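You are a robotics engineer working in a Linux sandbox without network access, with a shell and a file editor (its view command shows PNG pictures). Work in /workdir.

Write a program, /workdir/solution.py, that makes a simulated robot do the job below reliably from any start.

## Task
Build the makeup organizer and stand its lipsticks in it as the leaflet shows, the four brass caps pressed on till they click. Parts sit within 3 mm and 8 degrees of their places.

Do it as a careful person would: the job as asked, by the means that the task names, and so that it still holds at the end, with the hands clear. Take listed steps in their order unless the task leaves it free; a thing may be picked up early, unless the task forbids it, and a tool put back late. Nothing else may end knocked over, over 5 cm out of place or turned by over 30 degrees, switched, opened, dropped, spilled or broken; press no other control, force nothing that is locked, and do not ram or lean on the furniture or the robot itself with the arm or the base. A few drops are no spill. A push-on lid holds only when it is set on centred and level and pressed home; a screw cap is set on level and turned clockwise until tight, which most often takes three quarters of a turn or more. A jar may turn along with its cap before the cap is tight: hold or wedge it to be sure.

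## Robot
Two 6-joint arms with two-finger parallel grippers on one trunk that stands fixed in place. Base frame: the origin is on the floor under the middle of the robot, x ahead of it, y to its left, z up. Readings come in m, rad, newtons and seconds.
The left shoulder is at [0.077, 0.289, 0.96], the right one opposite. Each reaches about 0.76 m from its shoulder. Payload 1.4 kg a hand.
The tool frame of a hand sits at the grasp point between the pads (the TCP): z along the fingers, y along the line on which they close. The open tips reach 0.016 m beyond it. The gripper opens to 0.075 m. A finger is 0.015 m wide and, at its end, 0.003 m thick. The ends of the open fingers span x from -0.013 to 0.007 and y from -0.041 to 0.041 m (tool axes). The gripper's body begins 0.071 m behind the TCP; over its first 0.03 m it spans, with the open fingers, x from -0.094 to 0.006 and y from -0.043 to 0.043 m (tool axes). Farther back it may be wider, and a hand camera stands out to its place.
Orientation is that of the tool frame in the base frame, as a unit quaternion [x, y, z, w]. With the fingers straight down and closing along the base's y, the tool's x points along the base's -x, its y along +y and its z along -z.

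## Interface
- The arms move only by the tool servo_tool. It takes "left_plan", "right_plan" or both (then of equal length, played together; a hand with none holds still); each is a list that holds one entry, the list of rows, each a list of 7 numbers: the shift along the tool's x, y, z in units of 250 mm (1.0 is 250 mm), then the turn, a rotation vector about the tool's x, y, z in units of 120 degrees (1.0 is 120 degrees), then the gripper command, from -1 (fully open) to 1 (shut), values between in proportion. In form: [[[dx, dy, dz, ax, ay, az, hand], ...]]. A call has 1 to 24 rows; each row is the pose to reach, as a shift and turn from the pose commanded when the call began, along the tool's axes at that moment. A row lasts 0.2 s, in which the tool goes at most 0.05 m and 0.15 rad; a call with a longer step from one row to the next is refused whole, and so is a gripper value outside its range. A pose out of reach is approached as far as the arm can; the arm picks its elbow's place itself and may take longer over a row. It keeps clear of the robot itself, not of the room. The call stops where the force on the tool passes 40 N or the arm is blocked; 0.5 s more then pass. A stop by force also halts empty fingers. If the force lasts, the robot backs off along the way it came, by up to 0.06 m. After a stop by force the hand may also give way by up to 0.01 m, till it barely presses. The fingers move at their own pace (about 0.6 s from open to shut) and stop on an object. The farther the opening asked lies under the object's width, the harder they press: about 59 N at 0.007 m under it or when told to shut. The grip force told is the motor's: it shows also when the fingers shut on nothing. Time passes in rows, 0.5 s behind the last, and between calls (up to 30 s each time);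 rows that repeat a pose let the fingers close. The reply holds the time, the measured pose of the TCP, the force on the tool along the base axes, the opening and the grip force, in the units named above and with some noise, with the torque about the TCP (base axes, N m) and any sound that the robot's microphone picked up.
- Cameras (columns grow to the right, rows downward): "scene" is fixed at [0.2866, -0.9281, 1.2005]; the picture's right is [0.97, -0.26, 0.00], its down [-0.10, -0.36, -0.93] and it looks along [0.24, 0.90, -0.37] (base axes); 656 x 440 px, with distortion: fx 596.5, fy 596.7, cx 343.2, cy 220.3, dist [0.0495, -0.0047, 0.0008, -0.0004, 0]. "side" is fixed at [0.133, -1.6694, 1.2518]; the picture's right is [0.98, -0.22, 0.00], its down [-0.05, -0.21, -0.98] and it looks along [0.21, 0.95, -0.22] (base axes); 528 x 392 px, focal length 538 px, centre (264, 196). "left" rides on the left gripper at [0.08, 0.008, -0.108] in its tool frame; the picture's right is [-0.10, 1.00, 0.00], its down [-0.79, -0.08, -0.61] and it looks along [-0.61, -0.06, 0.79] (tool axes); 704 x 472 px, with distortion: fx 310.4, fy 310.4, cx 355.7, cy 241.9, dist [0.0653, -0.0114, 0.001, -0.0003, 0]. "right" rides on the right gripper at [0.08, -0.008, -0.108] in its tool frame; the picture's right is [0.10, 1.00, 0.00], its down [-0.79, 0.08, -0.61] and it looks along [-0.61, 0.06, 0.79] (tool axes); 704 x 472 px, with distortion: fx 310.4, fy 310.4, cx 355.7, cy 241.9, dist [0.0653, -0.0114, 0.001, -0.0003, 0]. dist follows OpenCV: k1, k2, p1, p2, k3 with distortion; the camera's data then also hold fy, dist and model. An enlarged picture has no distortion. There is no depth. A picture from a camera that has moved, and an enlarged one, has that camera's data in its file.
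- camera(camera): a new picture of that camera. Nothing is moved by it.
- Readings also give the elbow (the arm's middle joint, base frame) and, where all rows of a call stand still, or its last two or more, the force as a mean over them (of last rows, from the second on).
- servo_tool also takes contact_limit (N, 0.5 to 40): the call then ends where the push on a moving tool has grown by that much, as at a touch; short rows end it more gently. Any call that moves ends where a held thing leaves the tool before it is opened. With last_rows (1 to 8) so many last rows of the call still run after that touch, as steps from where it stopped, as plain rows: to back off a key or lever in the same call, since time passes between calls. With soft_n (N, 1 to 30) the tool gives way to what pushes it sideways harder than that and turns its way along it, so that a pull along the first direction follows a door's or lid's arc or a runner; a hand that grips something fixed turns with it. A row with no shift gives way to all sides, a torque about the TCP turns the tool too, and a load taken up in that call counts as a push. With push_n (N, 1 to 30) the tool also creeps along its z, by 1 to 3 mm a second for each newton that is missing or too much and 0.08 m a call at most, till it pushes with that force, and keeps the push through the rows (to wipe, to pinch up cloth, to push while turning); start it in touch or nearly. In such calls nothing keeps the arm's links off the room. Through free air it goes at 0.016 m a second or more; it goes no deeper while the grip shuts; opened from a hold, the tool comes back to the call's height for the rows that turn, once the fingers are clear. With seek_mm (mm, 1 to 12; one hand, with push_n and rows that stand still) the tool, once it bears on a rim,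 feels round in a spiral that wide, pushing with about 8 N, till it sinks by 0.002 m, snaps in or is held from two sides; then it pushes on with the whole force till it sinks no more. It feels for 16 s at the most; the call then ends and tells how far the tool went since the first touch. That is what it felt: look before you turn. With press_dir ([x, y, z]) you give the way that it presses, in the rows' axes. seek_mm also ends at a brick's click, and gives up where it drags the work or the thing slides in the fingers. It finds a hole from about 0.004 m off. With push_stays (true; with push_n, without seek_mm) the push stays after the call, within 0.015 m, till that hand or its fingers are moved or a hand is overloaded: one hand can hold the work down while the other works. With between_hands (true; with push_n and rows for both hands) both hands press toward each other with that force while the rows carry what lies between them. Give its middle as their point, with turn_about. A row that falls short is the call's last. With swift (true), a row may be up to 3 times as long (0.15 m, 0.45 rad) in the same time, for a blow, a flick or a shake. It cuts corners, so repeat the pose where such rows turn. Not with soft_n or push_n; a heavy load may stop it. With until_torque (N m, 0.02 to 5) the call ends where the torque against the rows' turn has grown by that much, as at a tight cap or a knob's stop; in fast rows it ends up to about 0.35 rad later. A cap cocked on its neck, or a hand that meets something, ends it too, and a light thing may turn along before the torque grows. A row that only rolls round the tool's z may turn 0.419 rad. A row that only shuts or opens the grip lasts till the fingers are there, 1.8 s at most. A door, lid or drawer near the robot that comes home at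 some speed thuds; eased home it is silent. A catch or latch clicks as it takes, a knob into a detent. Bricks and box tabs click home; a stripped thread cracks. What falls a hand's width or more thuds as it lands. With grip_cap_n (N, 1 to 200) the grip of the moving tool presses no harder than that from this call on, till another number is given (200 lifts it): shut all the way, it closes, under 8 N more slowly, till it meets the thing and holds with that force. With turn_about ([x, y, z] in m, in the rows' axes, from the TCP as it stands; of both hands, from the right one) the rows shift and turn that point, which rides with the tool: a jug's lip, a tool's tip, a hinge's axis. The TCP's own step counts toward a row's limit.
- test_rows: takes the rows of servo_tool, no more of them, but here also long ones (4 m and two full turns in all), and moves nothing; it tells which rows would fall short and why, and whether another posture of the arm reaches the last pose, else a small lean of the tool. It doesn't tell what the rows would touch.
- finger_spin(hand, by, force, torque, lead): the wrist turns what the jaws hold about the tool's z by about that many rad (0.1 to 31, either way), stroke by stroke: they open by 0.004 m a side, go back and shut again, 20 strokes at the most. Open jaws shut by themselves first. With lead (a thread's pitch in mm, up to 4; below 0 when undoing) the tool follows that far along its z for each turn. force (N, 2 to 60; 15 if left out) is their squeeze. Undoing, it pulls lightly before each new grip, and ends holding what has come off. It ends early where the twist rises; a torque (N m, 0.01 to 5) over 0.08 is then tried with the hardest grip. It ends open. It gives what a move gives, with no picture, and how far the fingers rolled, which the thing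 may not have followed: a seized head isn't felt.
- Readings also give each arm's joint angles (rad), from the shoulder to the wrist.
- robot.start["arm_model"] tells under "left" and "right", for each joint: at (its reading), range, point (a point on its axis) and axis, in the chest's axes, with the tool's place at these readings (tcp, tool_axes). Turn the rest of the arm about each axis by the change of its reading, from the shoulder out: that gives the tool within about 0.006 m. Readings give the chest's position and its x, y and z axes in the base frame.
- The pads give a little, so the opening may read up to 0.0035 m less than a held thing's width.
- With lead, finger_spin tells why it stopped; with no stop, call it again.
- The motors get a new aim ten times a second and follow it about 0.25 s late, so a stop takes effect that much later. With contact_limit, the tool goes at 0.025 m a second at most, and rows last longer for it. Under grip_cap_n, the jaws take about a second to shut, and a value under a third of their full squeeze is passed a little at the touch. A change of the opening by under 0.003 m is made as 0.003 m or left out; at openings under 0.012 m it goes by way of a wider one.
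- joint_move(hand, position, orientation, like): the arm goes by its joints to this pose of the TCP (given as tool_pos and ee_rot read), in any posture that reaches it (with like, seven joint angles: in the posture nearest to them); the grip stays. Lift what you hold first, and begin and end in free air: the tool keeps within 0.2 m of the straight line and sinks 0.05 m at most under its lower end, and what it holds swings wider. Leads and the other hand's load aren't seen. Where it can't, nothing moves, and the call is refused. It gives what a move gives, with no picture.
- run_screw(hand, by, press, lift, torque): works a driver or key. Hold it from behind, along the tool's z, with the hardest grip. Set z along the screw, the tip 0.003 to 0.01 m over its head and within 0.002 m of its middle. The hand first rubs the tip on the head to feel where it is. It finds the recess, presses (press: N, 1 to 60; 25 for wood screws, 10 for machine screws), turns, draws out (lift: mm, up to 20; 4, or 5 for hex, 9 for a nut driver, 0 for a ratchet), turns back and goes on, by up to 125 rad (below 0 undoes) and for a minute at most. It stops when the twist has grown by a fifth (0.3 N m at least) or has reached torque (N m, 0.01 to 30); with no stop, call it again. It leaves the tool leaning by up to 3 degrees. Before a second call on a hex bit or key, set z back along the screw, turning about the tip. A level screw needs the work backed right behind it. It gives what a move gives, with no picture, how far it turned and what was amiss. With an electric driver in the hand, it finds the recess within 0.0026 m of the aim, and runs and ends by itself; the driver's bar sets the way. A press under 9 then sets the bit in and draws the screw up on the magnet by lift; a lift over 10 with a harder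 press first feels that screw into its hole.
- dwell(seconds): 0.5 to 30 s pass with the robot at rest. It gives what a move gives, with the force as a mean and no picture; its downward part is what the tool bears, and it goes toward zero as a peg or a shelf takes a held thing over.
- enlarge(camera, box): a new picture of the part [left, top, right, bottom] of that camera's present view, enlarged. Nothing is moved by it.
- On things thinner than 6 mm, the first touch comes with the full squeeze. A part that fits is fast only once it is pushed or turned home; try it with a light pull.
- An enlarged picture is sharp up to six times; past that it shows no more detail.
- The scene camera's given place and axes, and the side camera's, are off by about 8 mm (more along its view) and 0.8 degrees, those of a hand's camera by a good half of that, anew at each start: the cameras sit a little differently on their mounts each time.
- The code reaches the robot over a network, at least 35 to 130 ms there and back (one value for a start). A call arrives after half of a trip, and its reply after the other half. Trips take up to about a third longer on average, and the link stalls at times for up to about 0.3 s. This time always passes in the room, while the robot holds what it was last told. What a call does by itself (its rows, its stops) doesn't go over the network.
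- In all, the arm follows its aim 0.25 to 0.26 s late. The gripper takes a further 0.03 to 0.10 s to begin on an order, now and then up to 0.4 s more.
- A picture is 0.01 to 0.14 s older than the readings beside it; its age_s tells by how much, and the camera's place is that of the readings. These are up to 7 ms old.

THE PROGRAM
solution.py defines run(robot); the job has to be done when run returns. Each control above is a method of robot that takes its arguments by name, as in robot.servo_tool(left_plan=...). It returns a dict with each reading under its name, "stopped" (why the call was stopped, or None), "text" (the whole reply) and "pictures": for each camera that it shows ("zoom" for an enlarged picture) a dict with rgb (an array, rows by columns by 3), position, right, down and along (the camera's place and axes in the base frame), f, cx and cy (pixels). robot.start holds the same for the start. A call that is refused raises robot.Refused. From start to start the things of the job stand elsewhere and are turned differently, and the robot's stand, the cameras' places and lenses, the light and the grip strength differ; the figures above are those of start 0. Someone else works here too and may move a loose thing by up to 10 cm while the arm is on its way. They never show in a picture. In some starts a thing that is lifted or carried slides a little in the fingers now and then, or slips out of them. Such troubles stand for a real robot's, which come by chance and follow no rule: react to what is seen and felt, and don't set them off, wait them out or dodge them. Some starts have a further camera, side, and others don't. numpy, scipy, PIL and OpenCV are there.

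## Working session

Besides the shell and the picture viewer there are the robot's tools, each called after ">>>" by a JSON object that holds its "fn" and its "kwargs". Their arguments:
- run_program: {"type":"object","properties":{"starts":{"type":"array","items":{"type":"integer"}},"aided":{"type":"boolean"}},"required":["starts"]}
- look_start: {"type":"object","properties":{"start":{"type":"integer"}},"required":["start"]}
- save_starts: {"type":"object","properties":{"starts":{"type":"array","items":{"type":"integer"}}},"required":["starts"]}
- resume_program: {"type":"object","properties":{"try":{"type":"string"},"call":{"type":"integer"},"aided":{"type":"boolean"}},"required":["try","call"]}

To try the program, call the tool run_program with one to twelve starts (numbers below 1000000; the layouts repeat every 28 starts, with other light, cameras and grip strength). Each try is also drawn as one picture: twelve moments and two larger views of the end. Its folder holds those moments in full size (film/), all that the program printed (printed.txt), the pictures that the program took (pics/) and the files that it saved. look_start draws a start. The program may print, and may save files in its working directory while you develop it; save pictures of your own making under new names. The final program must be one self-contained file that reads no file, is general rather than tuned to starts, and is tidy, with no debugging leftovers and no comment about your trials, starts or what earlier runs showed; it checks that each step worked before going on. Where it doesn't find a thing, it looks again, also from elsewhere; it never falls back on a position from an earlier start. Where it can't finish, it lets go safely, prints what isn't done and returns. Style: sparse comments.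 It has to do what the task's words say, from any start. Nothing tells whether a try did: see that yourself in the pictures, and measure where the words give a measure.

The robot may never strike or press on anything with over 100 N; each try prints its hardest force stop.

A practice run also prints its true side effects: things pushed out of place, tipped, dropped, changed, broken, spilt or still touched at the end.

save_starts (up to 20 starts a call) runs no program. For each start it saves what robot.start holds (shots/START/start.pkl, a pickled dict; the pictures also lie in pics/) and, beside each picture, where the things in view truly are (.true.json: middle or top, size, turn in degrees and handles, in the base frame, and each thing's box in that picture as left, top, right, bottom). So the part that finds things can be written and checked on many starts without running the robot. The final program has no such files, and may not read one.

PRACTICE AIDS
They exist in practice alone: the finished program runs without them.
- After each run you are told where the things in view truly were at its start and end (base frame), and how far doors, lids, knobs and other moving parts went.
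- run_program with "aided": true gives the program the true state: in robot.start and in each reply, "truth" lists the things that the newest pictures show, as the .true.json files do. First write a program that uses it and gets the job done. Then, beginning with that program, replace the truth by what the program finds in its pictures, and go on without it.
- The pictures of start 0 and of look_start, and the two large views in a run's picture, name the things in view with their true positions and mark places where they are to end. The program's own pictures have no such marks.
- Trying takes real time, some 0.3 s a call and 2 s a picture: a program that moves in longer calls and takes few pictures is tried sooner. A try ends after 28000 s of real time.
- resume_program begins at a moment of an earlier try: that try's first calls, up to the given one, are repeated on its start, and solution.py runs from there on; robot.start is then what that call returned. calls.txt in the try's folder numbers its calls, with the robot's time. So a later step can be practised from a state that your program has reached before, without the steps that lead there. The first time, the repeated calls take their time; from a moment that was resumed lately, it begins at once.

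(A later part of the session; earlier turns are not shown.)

```bash
cd /workdir; sed -n 1,330p dev/src/f_plan.py
```

```text
# ---------------------------------------------------------------- grasps, routes and places to set things down

PAD = np.array([-1, 0, 8]) * MM
TILTS = (-40, -28, -15, 0, 10, 20, 28, 35, 42, 47, 51, 54, 57, 61, 65, 70, 75)
SKEWS = np.array([(a * side, lean) for a in range(0, 57, 8) for side in (1, -1) for lean in (0, 9.5, -9.5)][3:]) * DEG
SITES = np.reshape(np.meshgrid(np.arange(.4, .57, .02), np.arange(-.18, .25, .02), np.arange(0, 360, 10) * DEG), (3, -1)).T
HAULS = np.array([[spin(min(k / 3, 1) * angle * DEG) @ mm(0, max(k / 3 - 1, 0) * shift, 0)
                   for angle in range(-48, 49, 12) for shift in range(-150, 151, 25)] for k in range(7)])
AWAY = turn(EX * -9 * DEG)
RUNWAY = Shape('table', [(-100, 100, -205, -65, 0, 100)], pitch=50.)
WORKSPACE = np.vstack([RUNWAY.hull, BASE.hull * [1.2, 1.4, 1]])
BULGES = np.array([(-44, 0, -166), (80, 0, -115)]) * MM
ROOM = 15 * MM
RACK_MIDDLE, RACK_GYRATION = mm(20, 0, 0), 50 * MM


def distances(moving, things, cap):
    """Least distance, up to cap, of each thing from the moving shapes at each of their poses."""
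    centres, radii = np.array([apply(T, A.centre) for A, T in moving]), np.array([[A.radius] for A, _ in moving])
    D = np.full((len(things), centres.shape[1]), cap)
    for row, (_, B, TB) in zip(D, things):
        back = inv(TB)
        for (A, TA), near in zip(moving, B.outside(apply(back, centres)) < radii + cap):
            near = np.flatnonzero(near)
            if len(near):
                T, margin = back @ TA[near], (A is PALM) * (-.6 if B is TABLETOP else 3) * MM
                for P, Q, T in ((A, B, T), (B, A, inv(T))):
                    X = (T[:, :3].reshape(-1, 4) @ np.c_[P.cloud, np.ones(len(P.cloud))].T).reshape(len(T), 3, -1)
                    rough = np.maximum(abs(X - Q.centre[:, None]) - (Q.high - Q.centre)[:, None], 0)
                    rough = np.einsum('ijk,ijk->ik', rough, rough)
                    i, j = np.nonzero(rough < cap ** 2)
                    np.minimum.at(row, near[i], np.maximum(Q.distance(X[i, :, j]), np.sqrt(rough[i, j])) - margin)
    return D


class Grips:
    """Tool poses on a part: a row for each way to hold it, a column for each turn under which the part looks the same.

    A pinch gives x, y, the height of the fingertips, the bearing of the tool's tilt, the width and a cost.
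    """

    def __init__(self, shape, turns, squeeze, weight, pinches):
        def tool(x, y, z, yaw, tilt):
            z = z + 8 * (abs(np.cos(tilt * DEG)) + abs(np.sin(tilt * DEG)))
            return tool_pose(np.stack(np.broadcast_arrays(x, y, z), -1) * MM, yaw, tilt) @ pose(-PAD)

        # The last tilt of each pinch is the one at which the hand just clears the table.
        steep = np.arange(45, 90.)
        dip = -apply(tool(0, 0, 0, 0, steep), PALM.hull)[..., 2].min(1) / MM
        x, y, z, yaw, width, cost, tilt = np.transpose([(*p, tilt) for p in pinches for tilt in (*TILTS, np.interp(p[2] - 1, dip, steep))])
        T, width = tool(x, y, z, yaw, tilt), width * MM
        free = distances(hand(T, width + 8 * MM), [(None, shape, I4)], 3 * MM)[0] > 1.5 * MM
        self.T, self.width = spin(np.arange(turns) * 2 * np.pi / turns) @ T[free, None], width[free]
        self.cost = (cost + ((tilt - 12) / 42) ** 2)[free]
        self.opening, self.release = np.minimum(self.width + 17 * MM, OPEN), np.maximum(self.width + 8 * MM, 12.5 * MM)
        self.squeeze, self.weight, self.rise = squeeze, weight, (shape.high[2] - apply(T, PAD)[free, 2]).clip(0, .02) + .03


def both_ways(x, y, z, yaw, width, cost):
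    return [(x, y, z, yaw + half, width, cost) for half in (0, 180)]


def pokes():
    """Tool poses in which the shut fingers touch a low block along y at the origin."""
    yaw, tilt, roll = np.reshape(np.meshgrid(np.arange(0, 360, 15), (15, 30, 42, 49, 53, 57), np.arange(-90, 91, 45) * DEG), (3, -1))
    T = tool_pose(np.zeros(3), yaw, tilt) @ spin(roll)
    T = T[T[:, 1, 2] > -.45]
    tips = apply(T, np.array(list(itertools.product((7, -9), (3, -3), (16, 8)))) * MM)
    T[:, 2, 3] = 6 * MM - tips[..., 2].min(1)
    T[:, :2, 3] = -tips[np.arange(len(T)), np.where(tips[..., 2] + T[:, 2:3, 3] < 15 * MM, tips[..., 1], -1).argmax(1), :2]
    return T


GRIPS = {
    BASE: Grips(BASE, 1, 200, 0, [p for x in (0, -40, 40, -75, 75) for p in both_ways(x, 60.25, 19, 0, 6.5, abs(x) / 60)]),
    WALL: Grips(WALL, 2, 200, .35, [(0, y, 36, 90, 8, abs(y) / 80) for y in (0, -20, 20, -36)]),
    DECK: Grips(DECK, 1, 200, 2.3, [p for pinch in (
        (.55, -14, 12, 90, 6.9, 0), (-24, 15.45, 12, 0, 4.1, .2), (-24, -43.45, 12, 0, 4.1, .8), (-60, 15.45, 12, 0, 4.1, 2),
        (-84.55, -14, 12, 90, 6.9, 2.5), (0, 46, 10.5, 0, 16.2, 1), (55, 46, 10.5, 0, 16.2, 2.5), (-55, 46, 10.5, 0, 16.2, 2.5),
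        (-70, 15.45, 14, 0, 4.1, 3))
        for p in both_ways(*pinch)]),
    CAP: Grips(CAP, 24, 200, .1, [(0, 0, 3, 0, 14, 0), (-2, 0, 5.7, 0, 14, 3)]),
    DRAWER: Grips(DRAWER, 1, 200, .7, [p for s in (1, -1) for p in both_ways(43.6 * s, -26, 28, 90, 2.8, .2)
                                      + both_ways(24 * s, -45.1, 28, 0, 2.8, .2) + both_ways(43.6 * s, 8, 28, 90, 2.8, .3)]
                  + both_ways(0, 60.3, 28, 0, 2.8, .3)),
    LONG: Grips(LONG, 2, 200, .1, [(x, 0, 23, 0, 3, abs(x) / 80) for x in (0, -28, 28)]),
    SHORT: Grips(SHORT, 2, 200, .05, [(0, y, 24, 90, 3, 0) for y in (-15, 15)]),
    CUP: Grips(CUP, 24, 18, .6, [(0, 0, 53, 0, 50, 0), (-4, 0, 59, 0, 50, 3)]),
    MIRROR: Grips(MIRROR, 1, 200, 1.2, [p for x in (0, -25, 25, -48, 48) for p in both_ways(x, 0, 90, 0, 5, abs(x) / 60)]),
}
GRIPS.update({shape: Grips(shape, 24, 25, .25, [(0, 0, 58, 0, 20, 0), (-5, 0, 60, 0, 20, 4), (-6, 0, 63, 0, 20, 7)]) for shape in LIPSTICKS})
KNOB_PUSH = Grips(DRAWER, 1, 30, 0, [(0, -78, 12, 90 + a, 0, abs(np.sin(a * DEG))) for a in range(0, 360, 30)])
KNOB_PUSH.T[:, 0, 1, 3] += distances(hand(KNOB_PUSH.T[:, 0], 0 * KNOB_PUSH.width), [(None, DRAWER, I4)], .02)[0]
KNOB_PUSH.release = KNOB_PUSH.width
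POKES = pokes()


class Seat:
    """Where a part is to end, and its play there. It goes in against the z of the axes: it may catch from the mouth on,
    and is let go short of the end. The way lists its offsets as it comes. All in mm and degrees."""

    def __init__(self, parent, T, mouth=0, play=(30, 30, .2, .2, .2, 30), short=0, clear=0, axes=I4, way=None):
        self.parent, self.T, self.mouth, self.play, self.short, self.axes = parent, T, mouth * MM, play, short * MM, axes
        way = pose(np.array(way or [(0, 0, max(mouth, clear) + 16), (0, 0, short)]) * MM)
        self.way = np.concatenate([between(a, b, [0, .5]) for a, b in zip(way, way[1:])] + [way[-1:]])

    def pose(self):
        return (self.parent.pose() if self.parent else I4) @ self.T

    def poses(self):
        return pose(self.way[:, :3, 3] @ self.pose()[:3, :3].T) @ self.pose()


class Move:
    """A planned move. T is the tool in the part's frame as the fingers begin to close, G once they hold it."""

    def __init__(self, arm, body, row, T, G, opening, seat=None, in_way=()):
        self.arm, self.body, self.row, self.T, self.G, self.opening = arm, body, row, T, G, opening
        self.seat, self.in_way, self.grips, self.G_put = seat, in_way, GRIPS[body.shape], G
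        self.origin, self.returns = None, 0

    def holding(self):
        width = self.grips.width[self.row]
        return max(width - 4.5 * MM, .6 * MM) < self.arm.gap < width + 3 * MM

    def ground(self):
        """The patches of the table over which the hand and the part come low."""
        way = self.seat.poses()
        patches = [np.vstack([apply(T, shape.hull) for shape, T in hand(tool, OPEN)])
                   for tool in (self.body.pose() @ self.T, *way[[0, -1]] @ self.G_put)]
        patches = [P[P[:, 2] < TABLE + .11] for P in patches + [apply(way, self.body.shape.hull).reshape(-1, 3)]]
        return [P for P in patches if len(P)]


class Planner(Scene):
    def __init__(self, robot):
        super().__init__(robot)
        base, deck = self.base, self.deck
        self.steps = [self.walls, [deck], self.caps, self.drawers, [self.long], self.shorts, [self.cup, self.mirror], self.lipsticks]
        self.seats = dict(zip(sum(self.steps, []), [
            *(Seat(base, mm(x, 0, 8), 6, (.5, .5, 1.5, 1.5, 4, .5), clear=24) for x in GROOVES),
            Seat(base, mm(0, 0, 64), 16, (.5, .5, .4, .3, .3, .3)),
            *(Seat(base, mm(x, y, 72), 8, (.3, .3, .3, .5, .5, 30)) for x, y in RODS),
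            *(Seat(base, mm(x, -5.4, 15.2), 122, (1, 10, .5, 1, .5, 1.5), 56, axes=turn(EX * 90 * DEG),
                   way=[(0, -140, 14), (0, -128, 0), (0, -56, 0)]) for x in (50, -50)),
            Seat(deck, mm(-42, -14, 8), 22, (.3, .3, .3, 1, .3, .3)),
            *(Seat(deck, mm(-42 + x, -14, 8), 34, (.3, .3, .3, .5, 1, 5)) for x in (14.4, -14.4)),
            Seat(deck, mm(58, -12, 8), 9.6, (.5, .5, .3, .5, .5, 30)), Seat(deck, mm(0, 46, 8), 16, (.5, .3, .3, 1.5, .3, .3)),
            *(Seat(deck, mm(-42 + x, -28.4, 8), 34, (4, 4, .2, .3, .3, 30), way=[(0, -28, 56), (0, 0, 46), (0, 0, 0)])
              for x in (-28.9, 0, 28.9))]))
        self.reserved, self.waiting, self.future, self.jobs, self.workloads = {}, [], [], [], np.full(len(SITES) + 1, np.nan)
        self.rack_home, self.sited, self.failed, self.ignored, self.done = None, False, [], [], set()

    def obstacles(self, arm=None, skip=()):
        things = [(b, b.shape, b.pose()) for b in self.bodies if b.known and b not in (*skip, *self.ignored)]
        for other in self.arms if arm else ():
            if other is not arm:
                things += [(other, shape, T) for shape, T in other.solids(other.q, other.gap)]
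        things += [(None, SHOULDER, pose(other.shoulder)) for other in self.arms]
        return things + self.future + [(None, PEDESTAL, I4), ('table', TABLETOP, I4)]

    def movable(self, body):
        """Whether a thing in the way can be set aside."""
        free = body in self.lipsticks + [self.cup] and not self.done.issuperset(self.shorts)
        small = body in self.caps + self.drawers + self.lipsticks + [self.cup]
        return small and (free or body.parent is None) and body not in self.waiting

    def effort(self, arm, T, exact=False):
        """Joint angles for the tool poses, and a cost that grows toward the arm's limits."""
        pieces = np.array_split(T.reshape(-1, 4, 4), T.size // 200000 + 1)
        q, room = (np.concatenate(x) for x in zip(*(arm.solve(piece, 2 * exact) for piece in pieces)))
        q, room = q.reshape(*T.shape[:-2], 6), room.reshape(T.shape[:-2])
        room = np.minimum(room, 6 * (PEDESTAL.outside(apply(T, BULGES)).min(-1) - .055))
        return q, np.where(room > -.048 * (q[..., 2] < STRETCHED), .1 / (room.clip(0) + .04) - 150 * room.clip(None, 0), np.inf)

    def holds(self, body):
        """Tool poses on the body before and after closing, openings and costs, by grasp and variant.

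        The plates in the mirror's rack face the robot, where a wrist can't line up with them. The fingers close askew
        on these, which turns the rack and leans the plate in its slot.
        """
        grips = GRIPS[body.shape]
        if body.parent is not self.racks[1]:
            return grips.T, grips.T, np.outer(grips.opening, np.ones(grips.T.shape[1])), grips.cost[:, None] / 2
        G, (angle, lean) = np.repeat(grips.T, len(SKEWS), 1), np.tile(SKEWS, (grips.T.shape[1], 1)).T
        upright, pinch = inv(body.pose()) @ level(body.pose()), pose(apply(G, PAD) * EX)
        T = upright @ pinch @ spin(angle) @ inv(pinch) @ turn(np.outer(lean, EX)) @ G
        opening = grips.opening[:, None] + .03 * abs(np.tan(angle)) + 2 * abs(apply(T, PAD)[..., 1])
        cost = grips.cost[:, None] / 2 + abs(angle) + 2 * abs(lean)
        return T, G, np.minimum(opening, OPEN), np.where(opening < OPEN + 6 * MM, cost, np.inf)

    def conflicts(self, D, things, near):
        """Cost of each column of distances, and the things that are in the way."""
        hit = D < np.array([[1.2 * MM if t[0] in near else 12 * MM if t[0] in (self.leaflet, None) else 5 * MM] for t in things])
        price = np.array([[2.5 if self.movable(t[0]) else np.inf] for t in things])
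        tight = np.array([[t[0] in self.lipsticks + self.walls] for t in things]) * (1 - D / (5 * MM)).clip(0) * 2
        return np.where(hit, price, .5 * (1 - D / ROOM) ** 3 + tight).sum(0), [[t[0] for t, h in zip(things, c) if h] for c in hit.T]

    def unseen(self, point, eyes, body):
        """From which of the eyes something other than the body hides the point."""
        things = [(b, b.shape, b.pose(), 0) for b in self.bodies if b.known and b is not body]
        things += [(None, *solid, 0) for arm in self.arms if arm.held for solid in hand(arm.tool.pose(), arm.gap)]
        return hidden(point, eyes, things, np.reshape([arm.balls(arm.q) for arm in self.arms if arm.held], (-1, 3)))

    def assess(self, arm, body, seat=None, grips=None):
        """For each grasp, the cost of taking the body where it is, or of bringing it to the seat, and what is in the way."""
        grips = grips or GRIPS[body.shape]
        if seat:
            way, T, gaps, cost = seat.poses(), grips.T, np.outer(grips.release, np.ones(grips.T.shape[1])), grips.cost[:, None] / 2
        else:
            way, (T, G, gaps, cost) = lifted(body.pose(), [.03, .015, 0]), self.holds(body)
        cost = cost + np.array([[self.failed.count((arm, body, row))] for row in range(len(T))])
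        T = way[:, None, None] @ T
        q, effort = self.effort(arm, np.concatenate([T, [lifted(T[-1], grips.rise[:, None])]]), True)
        cost = cost + effort.max(0)
        things = self.obstacles(None, self.family(body) if seat else [body])
        near = self.family(self.base) + self.family(body.parent or body) * (not seat) + ['table']
        order, found, in_way = np.argsort(cost), np.full_like(cost, np.inf), {}
        for batch in np.split(order[:, :40], [2, 6, 16], 1):
            i, j = np.nonzero(np.take_along_axis(cost, batch, 1) < found.min(1, keepdims=True) - .4)
            j = batch[i, j]
            if not len(i):
                break
            D = distances(arm.solids(q[:, i, j].reshape(-1, 6), np.tile(gaps[i, j], len(q))), things, ROOM)
            D = D.reshape(len(things), len(q), -1).min(1)
            if seat:
                mouth = apply(seat.pose() @ seat.axes, EZ * (seat.mouth + 3 * MM))
                cost[i, j] += 2.5 * self.unseen(mouth, (T[-1, i, j] @ arm.mount)[:, :3, 3] + mouth - way[-1, :3, 3], body)
                part = distances([(body.shape, way)], things, ROOM).min(1, keepdims=True)
                D = np.minimum(D, np.where([[t[0] in near] for t in things], ROOM, part))
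            elif body.parent is self.racks[1]:
                swing, rack = level(T[-1, i, j] @ inv(G[i, j])) @ inv(level(way[-1])), self.family(body.parent)
                swept = distances([(b.shape, swing @ b.pose()) for b in rack if b.known], things, ROOM) + 3 * MM
                closed = distances(hand(inv(swing) @ T[-1, i, j], grips.width[i]), things, ROOM)
                D = np.minimum(D, np.where([[t[0] in rack] for t in things], closed, np.where([[t[0] == 'table'] for t in things], ROOM, swept)))
            extra, hits = self.conflicts(D, things, near)
            found[i, j] = cost[i, j] + extra
            in_way.update(zip(zip(i, j), hits))
        return found, in_way

    def free_ground(self, body, patches=(), lanes=()):
        """Distance of each cell of the table from its edge and the patches, and from that and the movable things too."""
        taken = np.array([~self.table_mask()] * 2, np.uint8)
        outlines = [(self.movable(b), apply(b.pose(), b.shape.hull)) for b in self.bodies if b.known and b not in self.family(body)]
        for soft, P in outlines + [(False, P) for P in patches] + [(True, P) for P in lanes]:
            for layer in taken[int(soft):]:
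                cv2.fillConvexPoly(layer, cv2.convexHull(cells(P)), 1)
        return [(cv2.distanceTransform(1 - layer, cv2.DIST_L2, 5) - 1) * CELL for layer in taken]

    def elbow_room(self, maps, shape, T):
        """The least value of each map under the shape at each pose."""
        ground = np.linspace(shape.low, shape.high, int(shape.radius / .012) + 2)
        least = np.full((len(maps), *T.shape[:-2]), np.inf)
        for x in ground[:, 0]:
            u = cells(apply(T, np.array([(x, y, shape.centre[2]) for y in ground[:, 1]])))
            least = np.minimum(least, [chart[u[..., 1], u[..., 0]].min(-1) for chart in maps])
        return least

    def parks(self, body):
        """Poses at which the body could be set down, and their costs."""
        grips = GRIPS[body.shape]
        yaws = np.arange(0, 360, 30) * DEG if grips.T.shape[1] < 3 else [0]
        x, y, yaw = np.reshape(np.meshgrid(np.arange(.3, .69, .025), np.arange(-.65, .7, .025), yaws), (3, -1))
        T = pose(np.c_[x, y, np.full(len(x), TABLE)]) @ spin(yaw)
        patches = sum((own for b, own in self.reserved.items() if b is not body), [apply(self.base.pose(), WORKSPACE)])
        patches += [apply(b.pose(), b.shape.hull * [1.3, 20, 1]) for b in [self.mirror] if b.parent is self.racks[1]]
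        lanes = []
        for b in self.bodies:
            if b.known and b is not body and b in self.seats and b.parent is None:
                p = b.pose()[:3, 3]
                out = (p - self.arms[int(p[1] < 0)].shoulder) * [1, 1, 0]
                lanes.append(np.array([p, p - unit(out) * np.clip(np.linalg.norm(out) - .42, 0, .2)]))
        hard, soft = self.elbow_room(self.free_ground(body, patches, lanes), body.shape, T)
        cost = np.where(hard > .012, 2.5 * (soft < .012) + (1 - np.minimum(soft / .07, 1)) ** 2 * 1.5, np.inf)
        cost += np.linalg.norm(T[:, :3, 3] - body.pose()[:3, 3], axis=1) + RANDOM.uniform(0, .1, len(T))
        order = np.argsort(cost)[:np.isfinite(cost).sum()]
        order = order[np.sort(np.unique(np.c_[x // .05, y // .05, yaw][order], axis=0, return_index=True)[1])][:900]
        return T[order], cost[order]

    def plan(self, body, aside=False):
        """The next move of the body toward its seat, by way of the table if need be; or one that sets it aside."""
        grips, seat = GRIPS[body.shape], self.seats[body]
        take = [self.assess(arm, body) for arm in self.arms]
        put = [self.assess(arm, body, seat) for arm in self.arms]
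        if body is self.long and body.parent is self.mirror.parent is self.racks[1]:
            outlook = np.tile(self.mirror_outlook(), 2)
            take = [(cost + outlook, in_way) for cost, in_way in take]
        first, last = (np.array([cost.min(1) for cost, _ in table]) for table in (take, put))
        best = np.inf if aside else (first + last).min()
        if best > 4.5 and body.shape not in PLATES:
            places, price = self.parks(body)
            lowest = np.min([apply(T, shape.hull)[..., 2].min(-1) for shape, T in hand(grips.T[:, 0], grips.opening)], 0)
            C = np.array([self.effort(arm, places[:, None, None] @ grips.T)[1].min(2) for arm in self.arms]).swapaxes(0, 1)
            C, exact, onward = C + np.where(lowest > -.3 * MM, grips.cost / 2, np.inf), {}, np.minimum(last, 4) if aside else last
            for _ in range(12 * bool(len(places))):
                ahead, left = onward, np.full(len(places), np.inf)
                for _ in range(3):
                    left = np.minimum(left, (C + ahead).min((1, 2)) + price + 2)
                    ahead = (C + left[:, None, None]).min(0)
                totals = (C + first).min((1, 2)) + left
                k = totals.argmin()
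                if totals[k] >= best or k in exact:
                    break
                park = Seat(None, places[k], clear=14)
                self.future = self.built_before(body) * self.sited
                exact[k] = park, [self.assess(arm, body, park) for arm in self.arms]
                self.future = []
                refined = np.array([cost.min(1) for cost, _ in exact[k][1]])
                alike = (abs(places - places[k]).max((1, 2)) < .03) & [m not in exact for m in range(len(places))]
                C[alike], C[k] = np.maximum(C[alike], np.minimum(refined, C[alike] + 1)), refined
            for k in exact:
                if (C[k] + first).min() + left[k] < best:
                    (seat, put), best, last = exact[k], (C[k] + first).min() + left[k], C[k]
        if not np.isfinite(best):
            raise Trouble(f'no way to move the {body.name}')
        a, row = np.unravel_index((first + last).argmin(), first.shape)
        i, j = take[a][0][row].argmin(), put[a][0][row].argmin()
        move = Move(self.arms[a], body, row, *(x[row, i] for x in self.holds(body)[:3]), seat, take[a][1][row, i] + put[a][1][row, j])
        move.G_put = grips.T[row, j]
        log('plan', body.name, self.arms[a].name, 'row', row, 'tilt %.0f' % (np.arccos(-grips.T[row, 0, 2, 2]) / DEG), 'skew %.0f %.0f' % tuple(twist(move.T @ inv(move.G))[[5, 3]] / DEG), 'cost %.1f %.1f %.1f' % (first[a, row], last[a, row], best), 'seat' if seat.parent else 'park %s %.0f' % (seat.T[:2, 3], heading(seat.T) / DEG), [b.name for b in move.in_way])
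        return move

    def mirror_outlook(self):
        """For each skew with which the long divider may be taken, a guess at the cost of then fitting the mirror."""
        mirror, pivot, angles = self.mirror, level(self.long.pose()), np.unique(SKEWS[:, 0])
        T, _, _, cost = self.holds(mirror)
        T = (pivot @ spin(angles) @ inv(pivot) @ mirror.pose())[:, None, None] @ T
        costs = [(self.effort(arm, T)[1] + cost).min(2) + self.assess(arm, mirror, self.seats[mirror])[0].min(1) for arm in self.arms]
```

```bash
cd /workdir; sed -n 330,615p dev/src/f_plan.py
```

```text
        costs = [(self.effort(arm, T)[1] + cost).min(2) + self.assess(arm, mirror, self.seats[mirror])[0].min(1) for arm in self.arms]
        return np.interp(SKEWS[:, 0], angles, np.min(costs, (0, 2)).clip(0, 10))

    def in_base(self, body):
        seat = self.seats[body]
        return seat.T if seat.parent is self.base else self.seats[self.deck].T @ seat.T

    def built_before(self, body):
        """The bulky parts that will stand in their seats when it is the body's turn."""
        parts = [self.deck] * (body is not self.deck) + [self.cup, self.mirror] * (body.shape in LIPSTICKS)
        return [(self.base, b.shape, self.base.pose() @ self.in_base(b)) for b in parts]

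    def list_jobs(self, urgent):
        """For each seat and arm: the tool's ways to the seat in the base's frame, what it costs to get the part so,
        the tool's poses in getting it, and the cost of a way round by a regrasp or another move of the base."""
        built, away = [(None, BASE, I4)], self.family(self.base)
        for step in self.steps:
            left, away = [b for b in step if b not in self.done], away + step
            takes = {b: self.takes(b, away) for b in left if b.known and b not in self.family(self.base)}
            jobs = [(b, GRIPS[b.shape], self.in_base(b) @ self.seats[b].way[[0, -1]]) for b in left]
            jobs += [(b, KNOB_PUSH, self.in_base(b) @ pose([[0, -.07, 0], [0, 0, 0]])) for b in step if b.shape is DRAWER]
            for body, grips, way in jobs:
                T = way[:, None, None] @ grips.T[:, ::1 + grips.T.shape[1] // 12]
                gaps = np.broadcast_to(grips.release[:, None], T.shape[:3]).ravel()
                free = distances(hand(T.reshape(-1, 4, 4), gaps), built, 3 * MM).min(0).reshape(T.shape[:3]).min(0) > 1.5 * MM
                detour = 50 if body in urgent else 20 if body.parent is self.racks[0] else 9 if body.parent else 5 if body is self.deck else 2.5
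                for k, arm in enumerate(self.arms):
                    cost, tools = np.zeros(len(free)), np.zeros((0, 4, 4))
                    if body in takes and grips is not KNOB_PUSH:
                        cost = np.min([takes[b][k].min(1) for b in takes if b.shape is body.shape], 0)
                        tools = self.best_holds(body, takes[body][k:k + 1]) if detour > 5 else tools
                    i, j = np.nonzero(free)
                    pick = np.argsort(cost[i] + RANDOM.uniform(0, 6, len(i)))[:200]
                    pick = np.r_[pick[:40], thin(len(i), 40)]
                    yield arm, T[:, i[pick], j[pick]], cost[i[pick]], grips.cost[i[pick]] / 2, tools, detour
            built += [(None, b.shape, self.in_base(b)) for b in step if b.shape is not CAP]

    def workload(self, B):
        """For each pose of the base, the cost of bringing the parts to their seats."""
        costs, organizer = [], [(None, BASE, I4), (None, DECK, self.seats[self.deck].T)]
        for arm, T, take, hold, tools, detour in self.jobs:
            take = take + 50 * self.barred(tools, organizer, B)[:, None] if len(tools) else take
            put = self.effort(arm, B[:, None, None] @ T)[1].max(1) * 2 + hold
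            costs.append((put + np.minimum(take, detour)).min(1, initial=25 + detour))
        return np.minimum(costs[::2], costs[1::2]).sum(0) + 50 * (.455 - B[:, 0, 3]).clip(0)

    def plan_site(self, bother, urgent):
        """A better place for the base and the move that drags it there by one of its parts, if there is one."""
        if urgent or not self.jobs:
            self.jobs, self.workloads[:] = list(self.list_jobs(urgent)), np.nan
        base, now = self.base, level(self.base.pose())
        shift = np.r_[[[0, 0, 0]], SITES - [*now[:2, 3], heading(now)]]
        shift[:, 2] = wrap(shift[:, 2])
        sites = np.flatnonzero(abs(shift[:, 2]) < 100 * DEG)
        shift = shift[sites] * np.linspace(0, 1, 7)[:, None, None]
        paths = pose(shift * [1, 1, 0]) @ now @ spin(shift[..., 2])
        room = self.elbow_room(self.free_ground(base)[:1], BASE, paths)[0]
        free = (room.min(0) >= min(room[0, 0], 3 * MM)) & (room[-1] > 4 * MM) | (sites == 0)
        paths, shift, sites = paths[:, free], shift[-1, free], sites[free]
        cost = (1 - np.minimum(room[-1, free] / .05, 1)) ** 2 * 2 + (sites > 0) * bother + abs(shift) @ [4, 4, 1]
        swept = {}
        for body in self.bodies:
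            if body.known and body not in self.family(base) + [self.deck]:
                P = apply(body.pose(), body.shape.hull if self.movable(body) else body.shape.cloud)
                in_runway = RUNWAY.outside(apply(inv(paths[-1]), P)).min(1) < (.04 if body is self.leaflet else 6 * MM)
                in_runway &= not self.done.issuperset(self.drawers)
                swept[body] = self.movable(body) & (BASE.outside(apply(inv(paths), P[thin(len(P), 40)])).min((0, 2)) < 8 * MM)
                cost += (in_runway | swept[body]) * (1.2 if self.movable(body) else 25)
        for body in [b for b in self.bodies if b.known and self.movable(b) and b.pose()[0, 3] > .55 and self.ease(b) > 15]:
            tools = self.best_holds(body, self.takes(body, self.family(base) + self.family(self.racks[1]) + self.walls))
            if len(tools):
                cost += 100 * self.barred(tools, [(None, BASE, I4)], paths[-1]) + 15 * self.barred(tools, [(None, DECK, mm(0, 0, 64))], paths[-1])
        self.workloads[0] = np.nan
        new = np.isnan(self.workloads[sites]) & ((cost < cost.min() + 25) | (sites == 0))
        self.workloads[sites[new]] = self.workload(paths[-1, new])
        cost += np.nan_to_num(self.workloads[sites], nan=np.inf)
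        best, choice, order = cost[0], None, np.argsort(cost)[:150]
        for part in [b for b in self.family(base) if b.shape in (BASE, WALL, DECK) and b.known]:
            T, G, opening, _ = self.holds(part)
            for arm in self.arms:
                first, in_way = self.assess(arm, part)
                tools = (paths[2::2, order] @ inv(now) @ part.pose())[:, :, None, None] @ T
                totals = cost[order, None, None] + (self.effort(arm, tools)[1].max(0) + first) / 2
                for flat in np.argsort(totals.ravel())[:30]:
                    k, i, j = np.unravel_index(flat, totals.shape)
                    if totals[k, i, j] >= best:
                        break
                    path, things = paths[:, order[k]], self.obstacles(None, self.family(base))
                    q, effort = self.effort(arm, path @ inv(now) @ part.pose() @ T[i, j], True)
                    D = distances(arm.solids(q, opening[i, j]), things, ROOM).min(1, keepdims=True)
                    extra, hit = self.conflicts(D, things, ['table'])
                    if totals[k, i, j] + extra[0] / 2 < best and np.isfinite(effort).all():
                        best = totals[k, i, j] + extra[0] / 2
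                        choice = Move(arm, part, i, T[i, j], G[i, j], opening[i, j], Seat(None, path[-1] @ inv(now) @ part.pose()),
                                      [b for b in swept if swept[b][order[k]]] + in_way[i, j] + hit[0]), path
        log('site: stay %.1f best %.1f ideal %.1f' % (cost[0], best, cost[order[0]]), *([choice[0].arm.name, choice[0].body.name, choice[1][-1, :2, 3], round(heading(choice[1][-1]) / DEG), [b.name for b in choice[0].in_way]] if choice else []))
        return choice

    def ease(self, body):
        """The least cost of taking the body; for a plate, with a grasp that also brings it to its seat."""
        costs = [self.assess(arm, body)[0].min(1) for arm in self.arms]
        if body.shape in PLATES:
            costs = [cost + self.assess(arm, body, self.seats[body])[0].min(1) if cost.min() < np.inf else cost
                     for arm, cost in zip(self.arms, costs)]
        return np.min(costs)

    def takes(self, body, ignored):
        """The costs of the arms' grasps of the body, were the ignored things not there."""
        self.ignored = ignored
        costs = np.array([self.assess(arm, body)[0] for arm in self.arms])
        self.ignored = []
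        return costs

    def best_holds(self, body, costs):
        """The tool's poses in the few grasps that cost least."""
        _, i, j = np.unravel_index(np.argsort(costs.ravel())[:min((costs < 20).sum(), 4)], costs.shape)
        return body.pose() @ self.holds(body)[0][i, j]

    def barred(self, tools, parts, places):
        """Whether the parts, standing at each of the places, are in the way of all the tool poses."""
        T = (inv(places)[:, None] @ tools).reshape(-1, 4, 4)
        return (distances(hand(T, .035), parts, 8 * MM).min(0).reshape(len(places), -1) < 6 * MM).all(1)

    def prospects(self, wanted, places):
        """A quick guess at the cost of taking the wanted thing, with the mirror's rack at each of the places."""
        rack = self.racks[1]
        family = [b for b in self.family(rack) if b.known]
        parts = [(b, b.shape, inv(rack.pose()) @ b.pose()) for b in family if b is not wanted]
        if wanted not in family:
            tools = self.best_holds(wanted, self.takes(wanted, family))
            return np.where(self.barred(tools, parts, places) if len(tools) else np.ones(len(places)), np.inf, 2)
        T, G, opening, cost = self.holds(wanted)
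        i, j = np.nonzero(abs(heading(T @ inv(G))) < 4 * DEG)
        T = inv(rack.pose()) @ wanted.pose() @ T[i, j]
        free = distances(hand(T, opening[i, j]), parts + [(None, TABLETOP, inv(rack.pose()))], 3 * MM).min(0) > 1.2 * MM
        i, j, tools = i[free], j[free], places[:, None] @ T[free]
        cost = cost[i, j] + np.min([self.effort(arm, tools)[1] + self.assess(arm, wanted, self.seats[wanted])[0].min(1)[i] for arm in self.arms], 0)
        best = np.arange(len(places))[:, None], np.argsort(cost)[:, :5]
        things = [t for t in self.obstacles(None, family)[:-1] if not self.movable(t[0])]
        clear = distances(hand(tools[best].reshape(-1, 4, 4), .02), things, 8 * MM).min(0) > 5 * MM
        return np.where(clear.reshape(len(places), -1), cost[best], np.inf).min(1, initial=np.inf)

    def plan_rack(self, wanted):
        """The move that drags the mirror's rack by the mirror to where the wanted thing is easier to take, if any.

        The rack is turned and then pushed square to the mirror, since that would slide along its slot. The mirror is
        left leaning away from the long divider.
        """
        rack, mirror, saved = self.racks[1], self.mirror, self.belief.save()
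        family, (T, G, opening, _) = [b for b in self.family(rack) if b.known], self.holds(mirror)
        things, now, options = self.obstacles(None, family), rack.pose(), []
        ground = self.free_ground(rack, [apply(self.base.pose(), RUNWAY.hull)] * (self.drawers[0] not in self.done))[:1]
        for arm in self.arms:
            first, in_way = self.assess(arm, mirror)
            for i, j in zip(*np.unravel_index(np.argsort(first.ravel())[:min(np.isfinite(first).sum(), 60)], first.shape)):
                held = level(mirror.pose() @ T[i, j] @ inv(G[i, j]))
                paths = held @ HAULS @ inv(level(mirror.pose())) @ now
                tools = np.concatenate([held @ HAULS @ inv(held) @ mirror.pose() @ T[i, j], held @ HAULS[-1:] @ AWAY @ G[i, j]])
                change = twist(inv(now) @ paths[-1])
                cost = (first[i, j] + self.effort(arm, tools[[2, 4, 7]])[1].max(0)) / 2 + abs(change) @ [8, 8, 0, 0, 0, .5]
                cost[self.elbow_room(ground, MIRROR_RACK, paths[-1])[0] < 0] += 3
                keys = np.rint(change / [.015, .015, 1, 1, 1, 8 * DEG]) @ [1, 1e2, 0, 0, 0, 1e4]
                options += [(cost[k], keys[k], arm, i, j, paths[:, k], tools[:, k], in_way[i, j]) for k in np.flatnonzero(cost < np.inf)]
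        places = {option[1]: option[5][-1] for option in options}
        best, choice, needs = min(self.ease(wanted) - 1, 40), None, {}
        mirror.put(rack, level(mirror.local) @ AWAY, 0)
        guesses = dict(zip(places, self.prospects(wanted, np.array(list(places.values()))))) if places else {}
        self.belief.restore(saved)
        for cost, key, arm, i, j, path, tools, in_way in sorted(options, key=lambda option: option[0] + guesses[option[1]])[:1500]:
            if cost + guesses[key] >= best or len(needs) > 8:
                break
            if cost + needs.get(key, 0) >= best:
                continue
            q, effort = self.effort(arm, tools, True)
            swept = distances([(b.shape, path @ inv(now) @ b.pose()) for b in family], things, ROOM).min(1, keepdims=True) + 2 * MM
            swept[-1] = ROOM
            D = np.minimum(swept, distances(arm.solids(q, 0 * q[:, 0]), things, ROOM).min(1, keepdims=True))
            extra, hit = self.conflicts(D, things, ['table'])
            cost += extra[0]
            if cost + guesses[key] < best and effort.max() < np.inf and wanted not in in_way + hit[0]:
                if key not in needs:
                    rack.put(None, path[-1], 0)
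                    mirror.put(rack, level(mirror.local) @ AWAY, 0)
                    needs[key] = self.ease(wanted)
                    self.belief.restore(saved)
                if cost + needs[key] < best:
                    goal = Seat(None, path[-1] @ inv(now) @ mirror.pose())
                    best, choice = cost + needs[key], (Move(arm, mirror, i, T[i, j], G[i, j], opening[i, j], goal, in_way + hit[0]), path)
        log('rack for', wanted.name, 'now %.1f best %.1f tried %d of %d/%d' % (self.ease(wanted), best, len(needs), np.isfinite(list(guesses.values())).sum(), len(places)), *([choice[0].arm.name, twist(inv(now) @ choice[1][-1])[[0, 1, 5]] / [MM, MM, DEG], 'skew %.0f' % (heading(inv(now) @ choice[1][0]) / DEG), [b.name for b in choice[0].in_way]] if choice else []))
        return choice

    def astray(self, T):
        """How far the mirror's rack at T is shifted and turned from where it first stood; 1 is the most allowed."""
        change = inv(self.rack_home @ RACK_MIDDLE) @ T @ RACK_MIDDLE
        return np.linalg.norm([length(change[:2, 3]) / .05, heading(change) / (30 * DEG)], 5)

    def plan_nudge(self):
        """A push that takes the mirror's empty rack toward where it first stood: arm, tool poses and likely outcome."""
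        now, things, options = self.racks[1].pose(), self.obstacles(None, [self.racks[1]]), []
        margins = np.array([[3 * MM if t[0] in ('table', *self.racks) else 12 * MM] for t in things])
        for side, spot, slant in itertools.product(range(4), (-29, 0, 29), (-25, 0, 25)):
            touch = now @ RACK_MIDDLE @ spin(side * 90 * DEG) @ mm(spot, -40, 0)
            push = touch @ spin(slant * DEG)
            middle = (inv(push) @ now @ RACK_MIDDLE)[:3, 3]
            for stroke in (.014, .025, .036):
                share = stroke / (middle[0] ** 2 + RACK_GYRATION ** 2)
                after = push @ pose(middle + EY * share * RACK_GYRATION ** 2) @ spin(-share * middle[0]) @ pose(-middle) @ inv(push) @ now
                gain = self.astray(now) - self.astray(after)
                if gain > .05 and distances([(MIRROR_RACK, after[None])], things[:-1], ROOM).min() > 5 * MM:
                    way = pose([EZ * .04 - touch[:3, 1] * .01, -touch[:3, 1] * .01, 0 * EZ, push[:3, 1] * stroke]) @ touch
                    options.append((gain, way[:, None] @ POKES, after))
        for gain, tools, after in sorted(options, key=lambda option: -option[0]):
            for arm in self.arms[::1 if now[1, 3] > 0 else -1]:
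                q, effort = self.effort(arm, tools, True)
                rows = np.argsort(effort.max(0))[:min((effort.max(0) < 5).sum(), 40)]
                if len(rows):
                    D = distances(arm.solids(q[:, rows].reshape(-1, 6), np.zeros(4 * len(rows))), things, ROOM)
                    rows = rows[(D.reshape(len(things), 4, -1).min(1) > margins).all(0)]
                if len(rows):
                    return arm, tools[:, rows[0]], after

    def shut_in(self, site):
        """The loose things that can be taken now, but hardly once the organizer stands at the site."""
        found, saved = [], self.belief.save()
        for body in [b for b in self.bodies if b.known and self.movable(b) and b.pose()[0, 3] > site[0, 3] - .1]:
            self.base.put(None, site, 0)
            self.future = self.built_before(body)
            later = self.ease(body)
            self.future = []
            self.belief.restore(saved)
            if later > 12 and self.ease(body) < np.inf:
                found.append(body)
        return found

    def viewpoints(self, body, point, sides=(np.zeros(3),)):
        """Free arms and tool poses that show a point of the body from different sides, the given ones first."""
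        T = tool_pose(point, *np.reshape(np.meshgrid(np.arange(0, 360, 20), (-15, 8, 22, 36, 50, 62)), (2, -1)))
        T = np.concatenate([T @ mm(0, 0, -back) for back in (125, 175)])
        eyes, costs = (T @ self.arms[0].mount)[:, :3, 3], []
        for arm, other in zip(self.arms, self.arms[::-1]):
            (q, effort), things = self.effort(arm, T, True), self.obstacles(arm if other.held else None)
            clear = distances(arm.solids(q, OPEN), things, .06) > [[.05 if t[0] is other else .02] for t in things]
            costs.append(np.where(clear.all(0) & (not arm.held), effort, np.inf))
        costs = np.array(costs) + 4 * self.unseen(point, eyes, body) - 8 * (sides @ unit(eyes - point).T).max(0)
        while np.isfinite(costs.min()):
            a, k = np.unravel_index(costs.argmin(), costs.shape)
            yield self.arms[a], T[k]
            costs[:, unit(eyes - point) @ unit(eyes[k] - point) > np.cos(25 * DEG)] = np.inf

    def route(self, arm, goal):
        """Joint angles by which the arm gets to the goal, keeping as clear as the two ends allow."""
        things, gap = self.obstacles(arm, self.family(arm.held) if arm.held else ()), max(arm.gap, arm.opening)
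        ends = np.array([arm.q, goal])
        tools = arm.chain(ends)[6]

        def clearance(q):
            return distances(arm.solids(q, gap, arm.held), things, 25 * MM)

        def raised(T, height, lean=0.):
            out = unit((T[:3, 3] - arm.shoulder) * [1, 1, 0])
            T = pose(T[:3, 3] + EZ * height) @ turn(np.cross(out, EZ) * lean) @ pose(R=T[:3, :3])
            return arm.solve(T, 1)[0].clip(LOW + [0, .05, .3, .05, .3, .05], HIGH - [0, .05, .45, .05, .3, .05])

        def options():
            yield []
            for h in (.025, .05, .08, .12, .17):
                yield [raised(T, top + h - T[2, 3]) for T in tools]
            for h, lean in itertools.product((.1, .16, .22, .28), (0, .35)):
                yield [raised(tools[0], .05), *(raised(T, top + h - T[2, 3], lean) for T in tools), raised(tools[1], .05)]
            for _ in range(50):
                yield [raised(pose(RANDOM.normal(size=3) * size) @ T, h, RANDOM.normal() * size * 6) for T, size, h in
                       zip(tools[[0, 0, 1, 1]], (.015, .06, .06, .015), (.04, .16, .16, .04))]

        at_ends, top, best = clearance(ends), tools[:, 2, 3].max(), (-np.inf, None)
        for via in options():
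            via = np.array([arm.q, *via, goal])
            travel = np.r_[0, np.cumsum(np.linalg.norm(np.diff(via, axis=0) * [.5, .4, .4, .25, .25, .12], axis=1))]
            s = np.linspace(0, travel[-1], int(travel[-1] / .014) + 3)
            needed = np.minimum(np.minimum(at_ends[:, :1] + .08 * s, at_ends[:, 1:] + .08 * s[::-1]) - 1.5 * MM, 20 * MM)
            q = np.column_stack([np.interp(s, travel, x) for x in via.T])
            best = max(best, ((clearance(q) - needed).min(), via[1:]), key=lambda option: option[0])
            if best[0] >= 0:
                break
        if best[0] < -6 * MM:
            raise Trouble(f'no free route for the {arm.name} arm')
        return best[1]
```

```bash
cd /workdir; cat dev/src/fz_fit.py; sed -n 305,320p dev/src/g_work.py
```

```text
# ---------------------------------------------------------------- fitting a part in

ALONG, ACROSS, YAW = np.eye(6)[[0, 1, 5]]
# Length, bearing from the leading corner to the other, and tilt of the plates that go in corner first.
LEAD_IN = {WALL: (.11, -90 * DEG, 3 * DEG), LONG: (.083, 0, 5 * DEG), MIRROR: (.14, 0, 3 * DEG)}


class Fitting:
    """A held part on its way into a seat. Its state is the shift and turn of a frame on it from that frame's place."""

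    def __init__(self, arm, body, seat, attempt):
        self.arm, self.body, self.seat, self.attempt = arm, body, seat, attempt
        self.aim, self.push, self.span = np.array([0, 0, seat.mouth + 5 * MM, 0, 0, 0]), np.zeros(3), 0
        self.frame, self.lever = mm(0, 60, 23) @ seat.axes if seat.short else I4, body.shape.radius
        if body.shape in LEAD_IN:
            self.lever, bearing, tilt = LEAD_IN[body.shape]
            self.aim[[0, 4]] = 5 * MM, -tilt
            frames = spin(bearing + np.pi * np.arange(2 - (body.shape is WALL))) @ pose(-EX * self.lever / 2)
            self.frame = frames[arm.solve(self.tool(self.aim, frames))[1].argmax()]
        self.foot = apply(body.local, self.frame[:3, 3])

    def state(self):
        return twist(inv(self.seat.pose() @ self.frame) @ self.body.pose() @ self.frame)

    def height(self, axis):
        state = self.state()
        return state[axis] + max(-state[4] * self.span, 0)

    def tool(self, state, frame=None):
        frame = self.frame if frame is None else frame
        return self.seat.pose() @ frame @ pose(state[:3]) @ turn(state[3:]) @ inv(self.body.local @ frame)

    def drive(self, state, rest=2):
        axes = (self.seat.pose() @ self.frame)[:3, :3]
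        self.arm.play([self.arm.solve(self.tool(state))[0]], axes @ self.push, self.foot, rest, free=False)
        log('     drive', state / np.repeat([MM, DEG], 3), self.state() / np.repeat([MM, DEG], 3))

    def rub(self, axis, point, swept):
        """Slides the caught part toward a state under a light push; True if it gets past the catch."""
        now, top, scale = self.state(), self.height(axis), np.array([1, 1, 1, 1, 1, self.lever])
        target = np.where(swept, now, self.aim)
        target[axis] = now[axis] - 5 * MM
        ahead = miss = (point - now) * swept * scale
        for k in range(7):
            target += unit(miss) / scale * (1.5 + .3 * k) * MM
            self.drive(target, 1)
            if self.height(axis) < top - 1.5 * MM:
                self.aim = np.where(swept, self.state(), self.aim)
                return True
            miss = (point - self.state()) * swept * scale
            if miss @ unit(ahead) < .3 * MM:
                break
        return False

    def waypoints(self, sweeps):
        for sweep in sweeps:
            yield self.aim
            sweep = sweep / [1, 1, 1, 1, 1, self.lever] * (2.5 + .8 * self.attempt) * MM
            yield from self.aim + np.outer((1, -1) if (self.aim - self.state()) @ sweep > 0 else (-1, 1), sweep)

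    def advance(self, axis, enough, end, *sweeps):
        """Lowers one coordinate toward the end till it is low enough. Where the part catches, it is swept about."""
        points, caught = iter(()), np.inf
        while self.height(axis) > enough:
            before, target = self.height(axis), self.aim.copy()
            target[axis] = max(self.state()[axis] - 8 * MM, end)
            wanted = self.state()[axis] - target[axis]
            self.drive(target)
            if self.height(axis) < max(before - max(wanted / 3, MM), enough):
                continue
            if self.height(axis) < caught - 4 * MM:
                points, caught = self.waypoints(sweeps), self.height(axis)
            if not any(self.rub(axis, point, np.any(sweeps, 0)) for point in points):
                log('   caught', axis, self.state() / np.repeat([MM, DEG], 3))
                return False
        self.aim[axis] = self.state()[axis] - MM
        log('   passed', axis, self.state() / np.repeat([MM, DEG], 3))
        return True

    def lead_in(self):
        """One corner goes in and along to the slot's end; then the other is swung over the slot."""
        mouth = self.seat.mouth
        if not self.advance(2, mouth - 2.8 * MM, mouth - 6 * MM, ACROSS):
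            return False
        if self.body.shape is not LONG:
            self.aim[1] = self.state()[1]
        self.aim[2] = max(self.state()[2], mouth - 5 * MM) - MM
        self.push = -EX * .8 - EZ * .3
        self.advance(0, 1.2 * MM, -2 * MM, *[ACROSS] * (self.body.shape is LONG))
        self.aim[[0, 1, 4]] = -MM, self.state()[1], -min(mouth / 2.4, 4 * MM) / self.lever
        self.span = self.lever
        self.advance(2, mouth - min(mouth / 3, 3.5 * MM), mouth - 10 * MM, YAW)
        self.aim[[0, 4]], self.push = (self.state()[0] + .3 * MM, 0), np.zeros(3)
        return True

    def run(self):
        """True if the part went in."""
        seat, shape = self.seat, self.body.shape
        sweeps = [ALONG, ACROSS] if shape in (SHORT, DRAWER) or self.attempt % 2 == 0 else [(ALONG + s * ACROSS) * .7 for s in (1, -1)]
        if shape in LEAD_IN and not self.lead_in() or shape is SHORT and not self.advance(2, 19.5 * MM, 0, ACROSS, ALONG):
            return False
        sweeps = [YAW] if shape in LEAD_IN else [] if shape in LIPSTICKS or not seat.mouth else sweeps + [YAW] * (shape is DECK)
        enough = seat.short + min((seat.mouth - seat.short) * .55, 12 * MM)
        if seat.mouth and not self.advance(2, enough, seat.short - 3 * MM, *sweeps):
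            return False
        if shape in LIPSTICKS and seat.parent:
            self.advance(2, 6 * MM, 3 * MM)
            self.aim[2] = 2 * MM
            self.arm.settle(self.tool(self.aim), self.foot, .8 * MM, 4)
        elif shape is not CAP or not seat.parent:
            self.advance(2, seat.short + .6 * MM, seat.short - 3 * MM)
        return True
        if not moves:
            raise Trouble(f'no room for the {things[0].name}')
        self.carry_out(moves[-1])

    def push_in(self, drawer):
        """Pushes a drawer home by its knob, with the fingers shut."""
        seat = self.seats[drawer]
        out = self.offset(drawer, seat)[2] / MM
        way = Seat(self.base, seat.T @ mm(0, 0, -1.2), way=[(0, -out - 10, 40), (0, -out - 10, 0), (0, 1, 0)])
        options = [(arm, *self.assess(arm, drawer, way, KNOB_PUSH)) for arm in self.arms]
        arm, cost, in_way = min(options, key=lambda option: option[1].min())
        if not np.isfinite(cost.min()):
            raise Trouble('no way to push the drawer in')
        row = cost.argmin()
        G = KNOB_PUSH.T[row, 0]
        log('push', arm.name, 'tilt %.0f' % (np.arccos(-G[2, 2]) / DEG), 'cost %.1f' % cost.min(), in_way[row, 0])
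```

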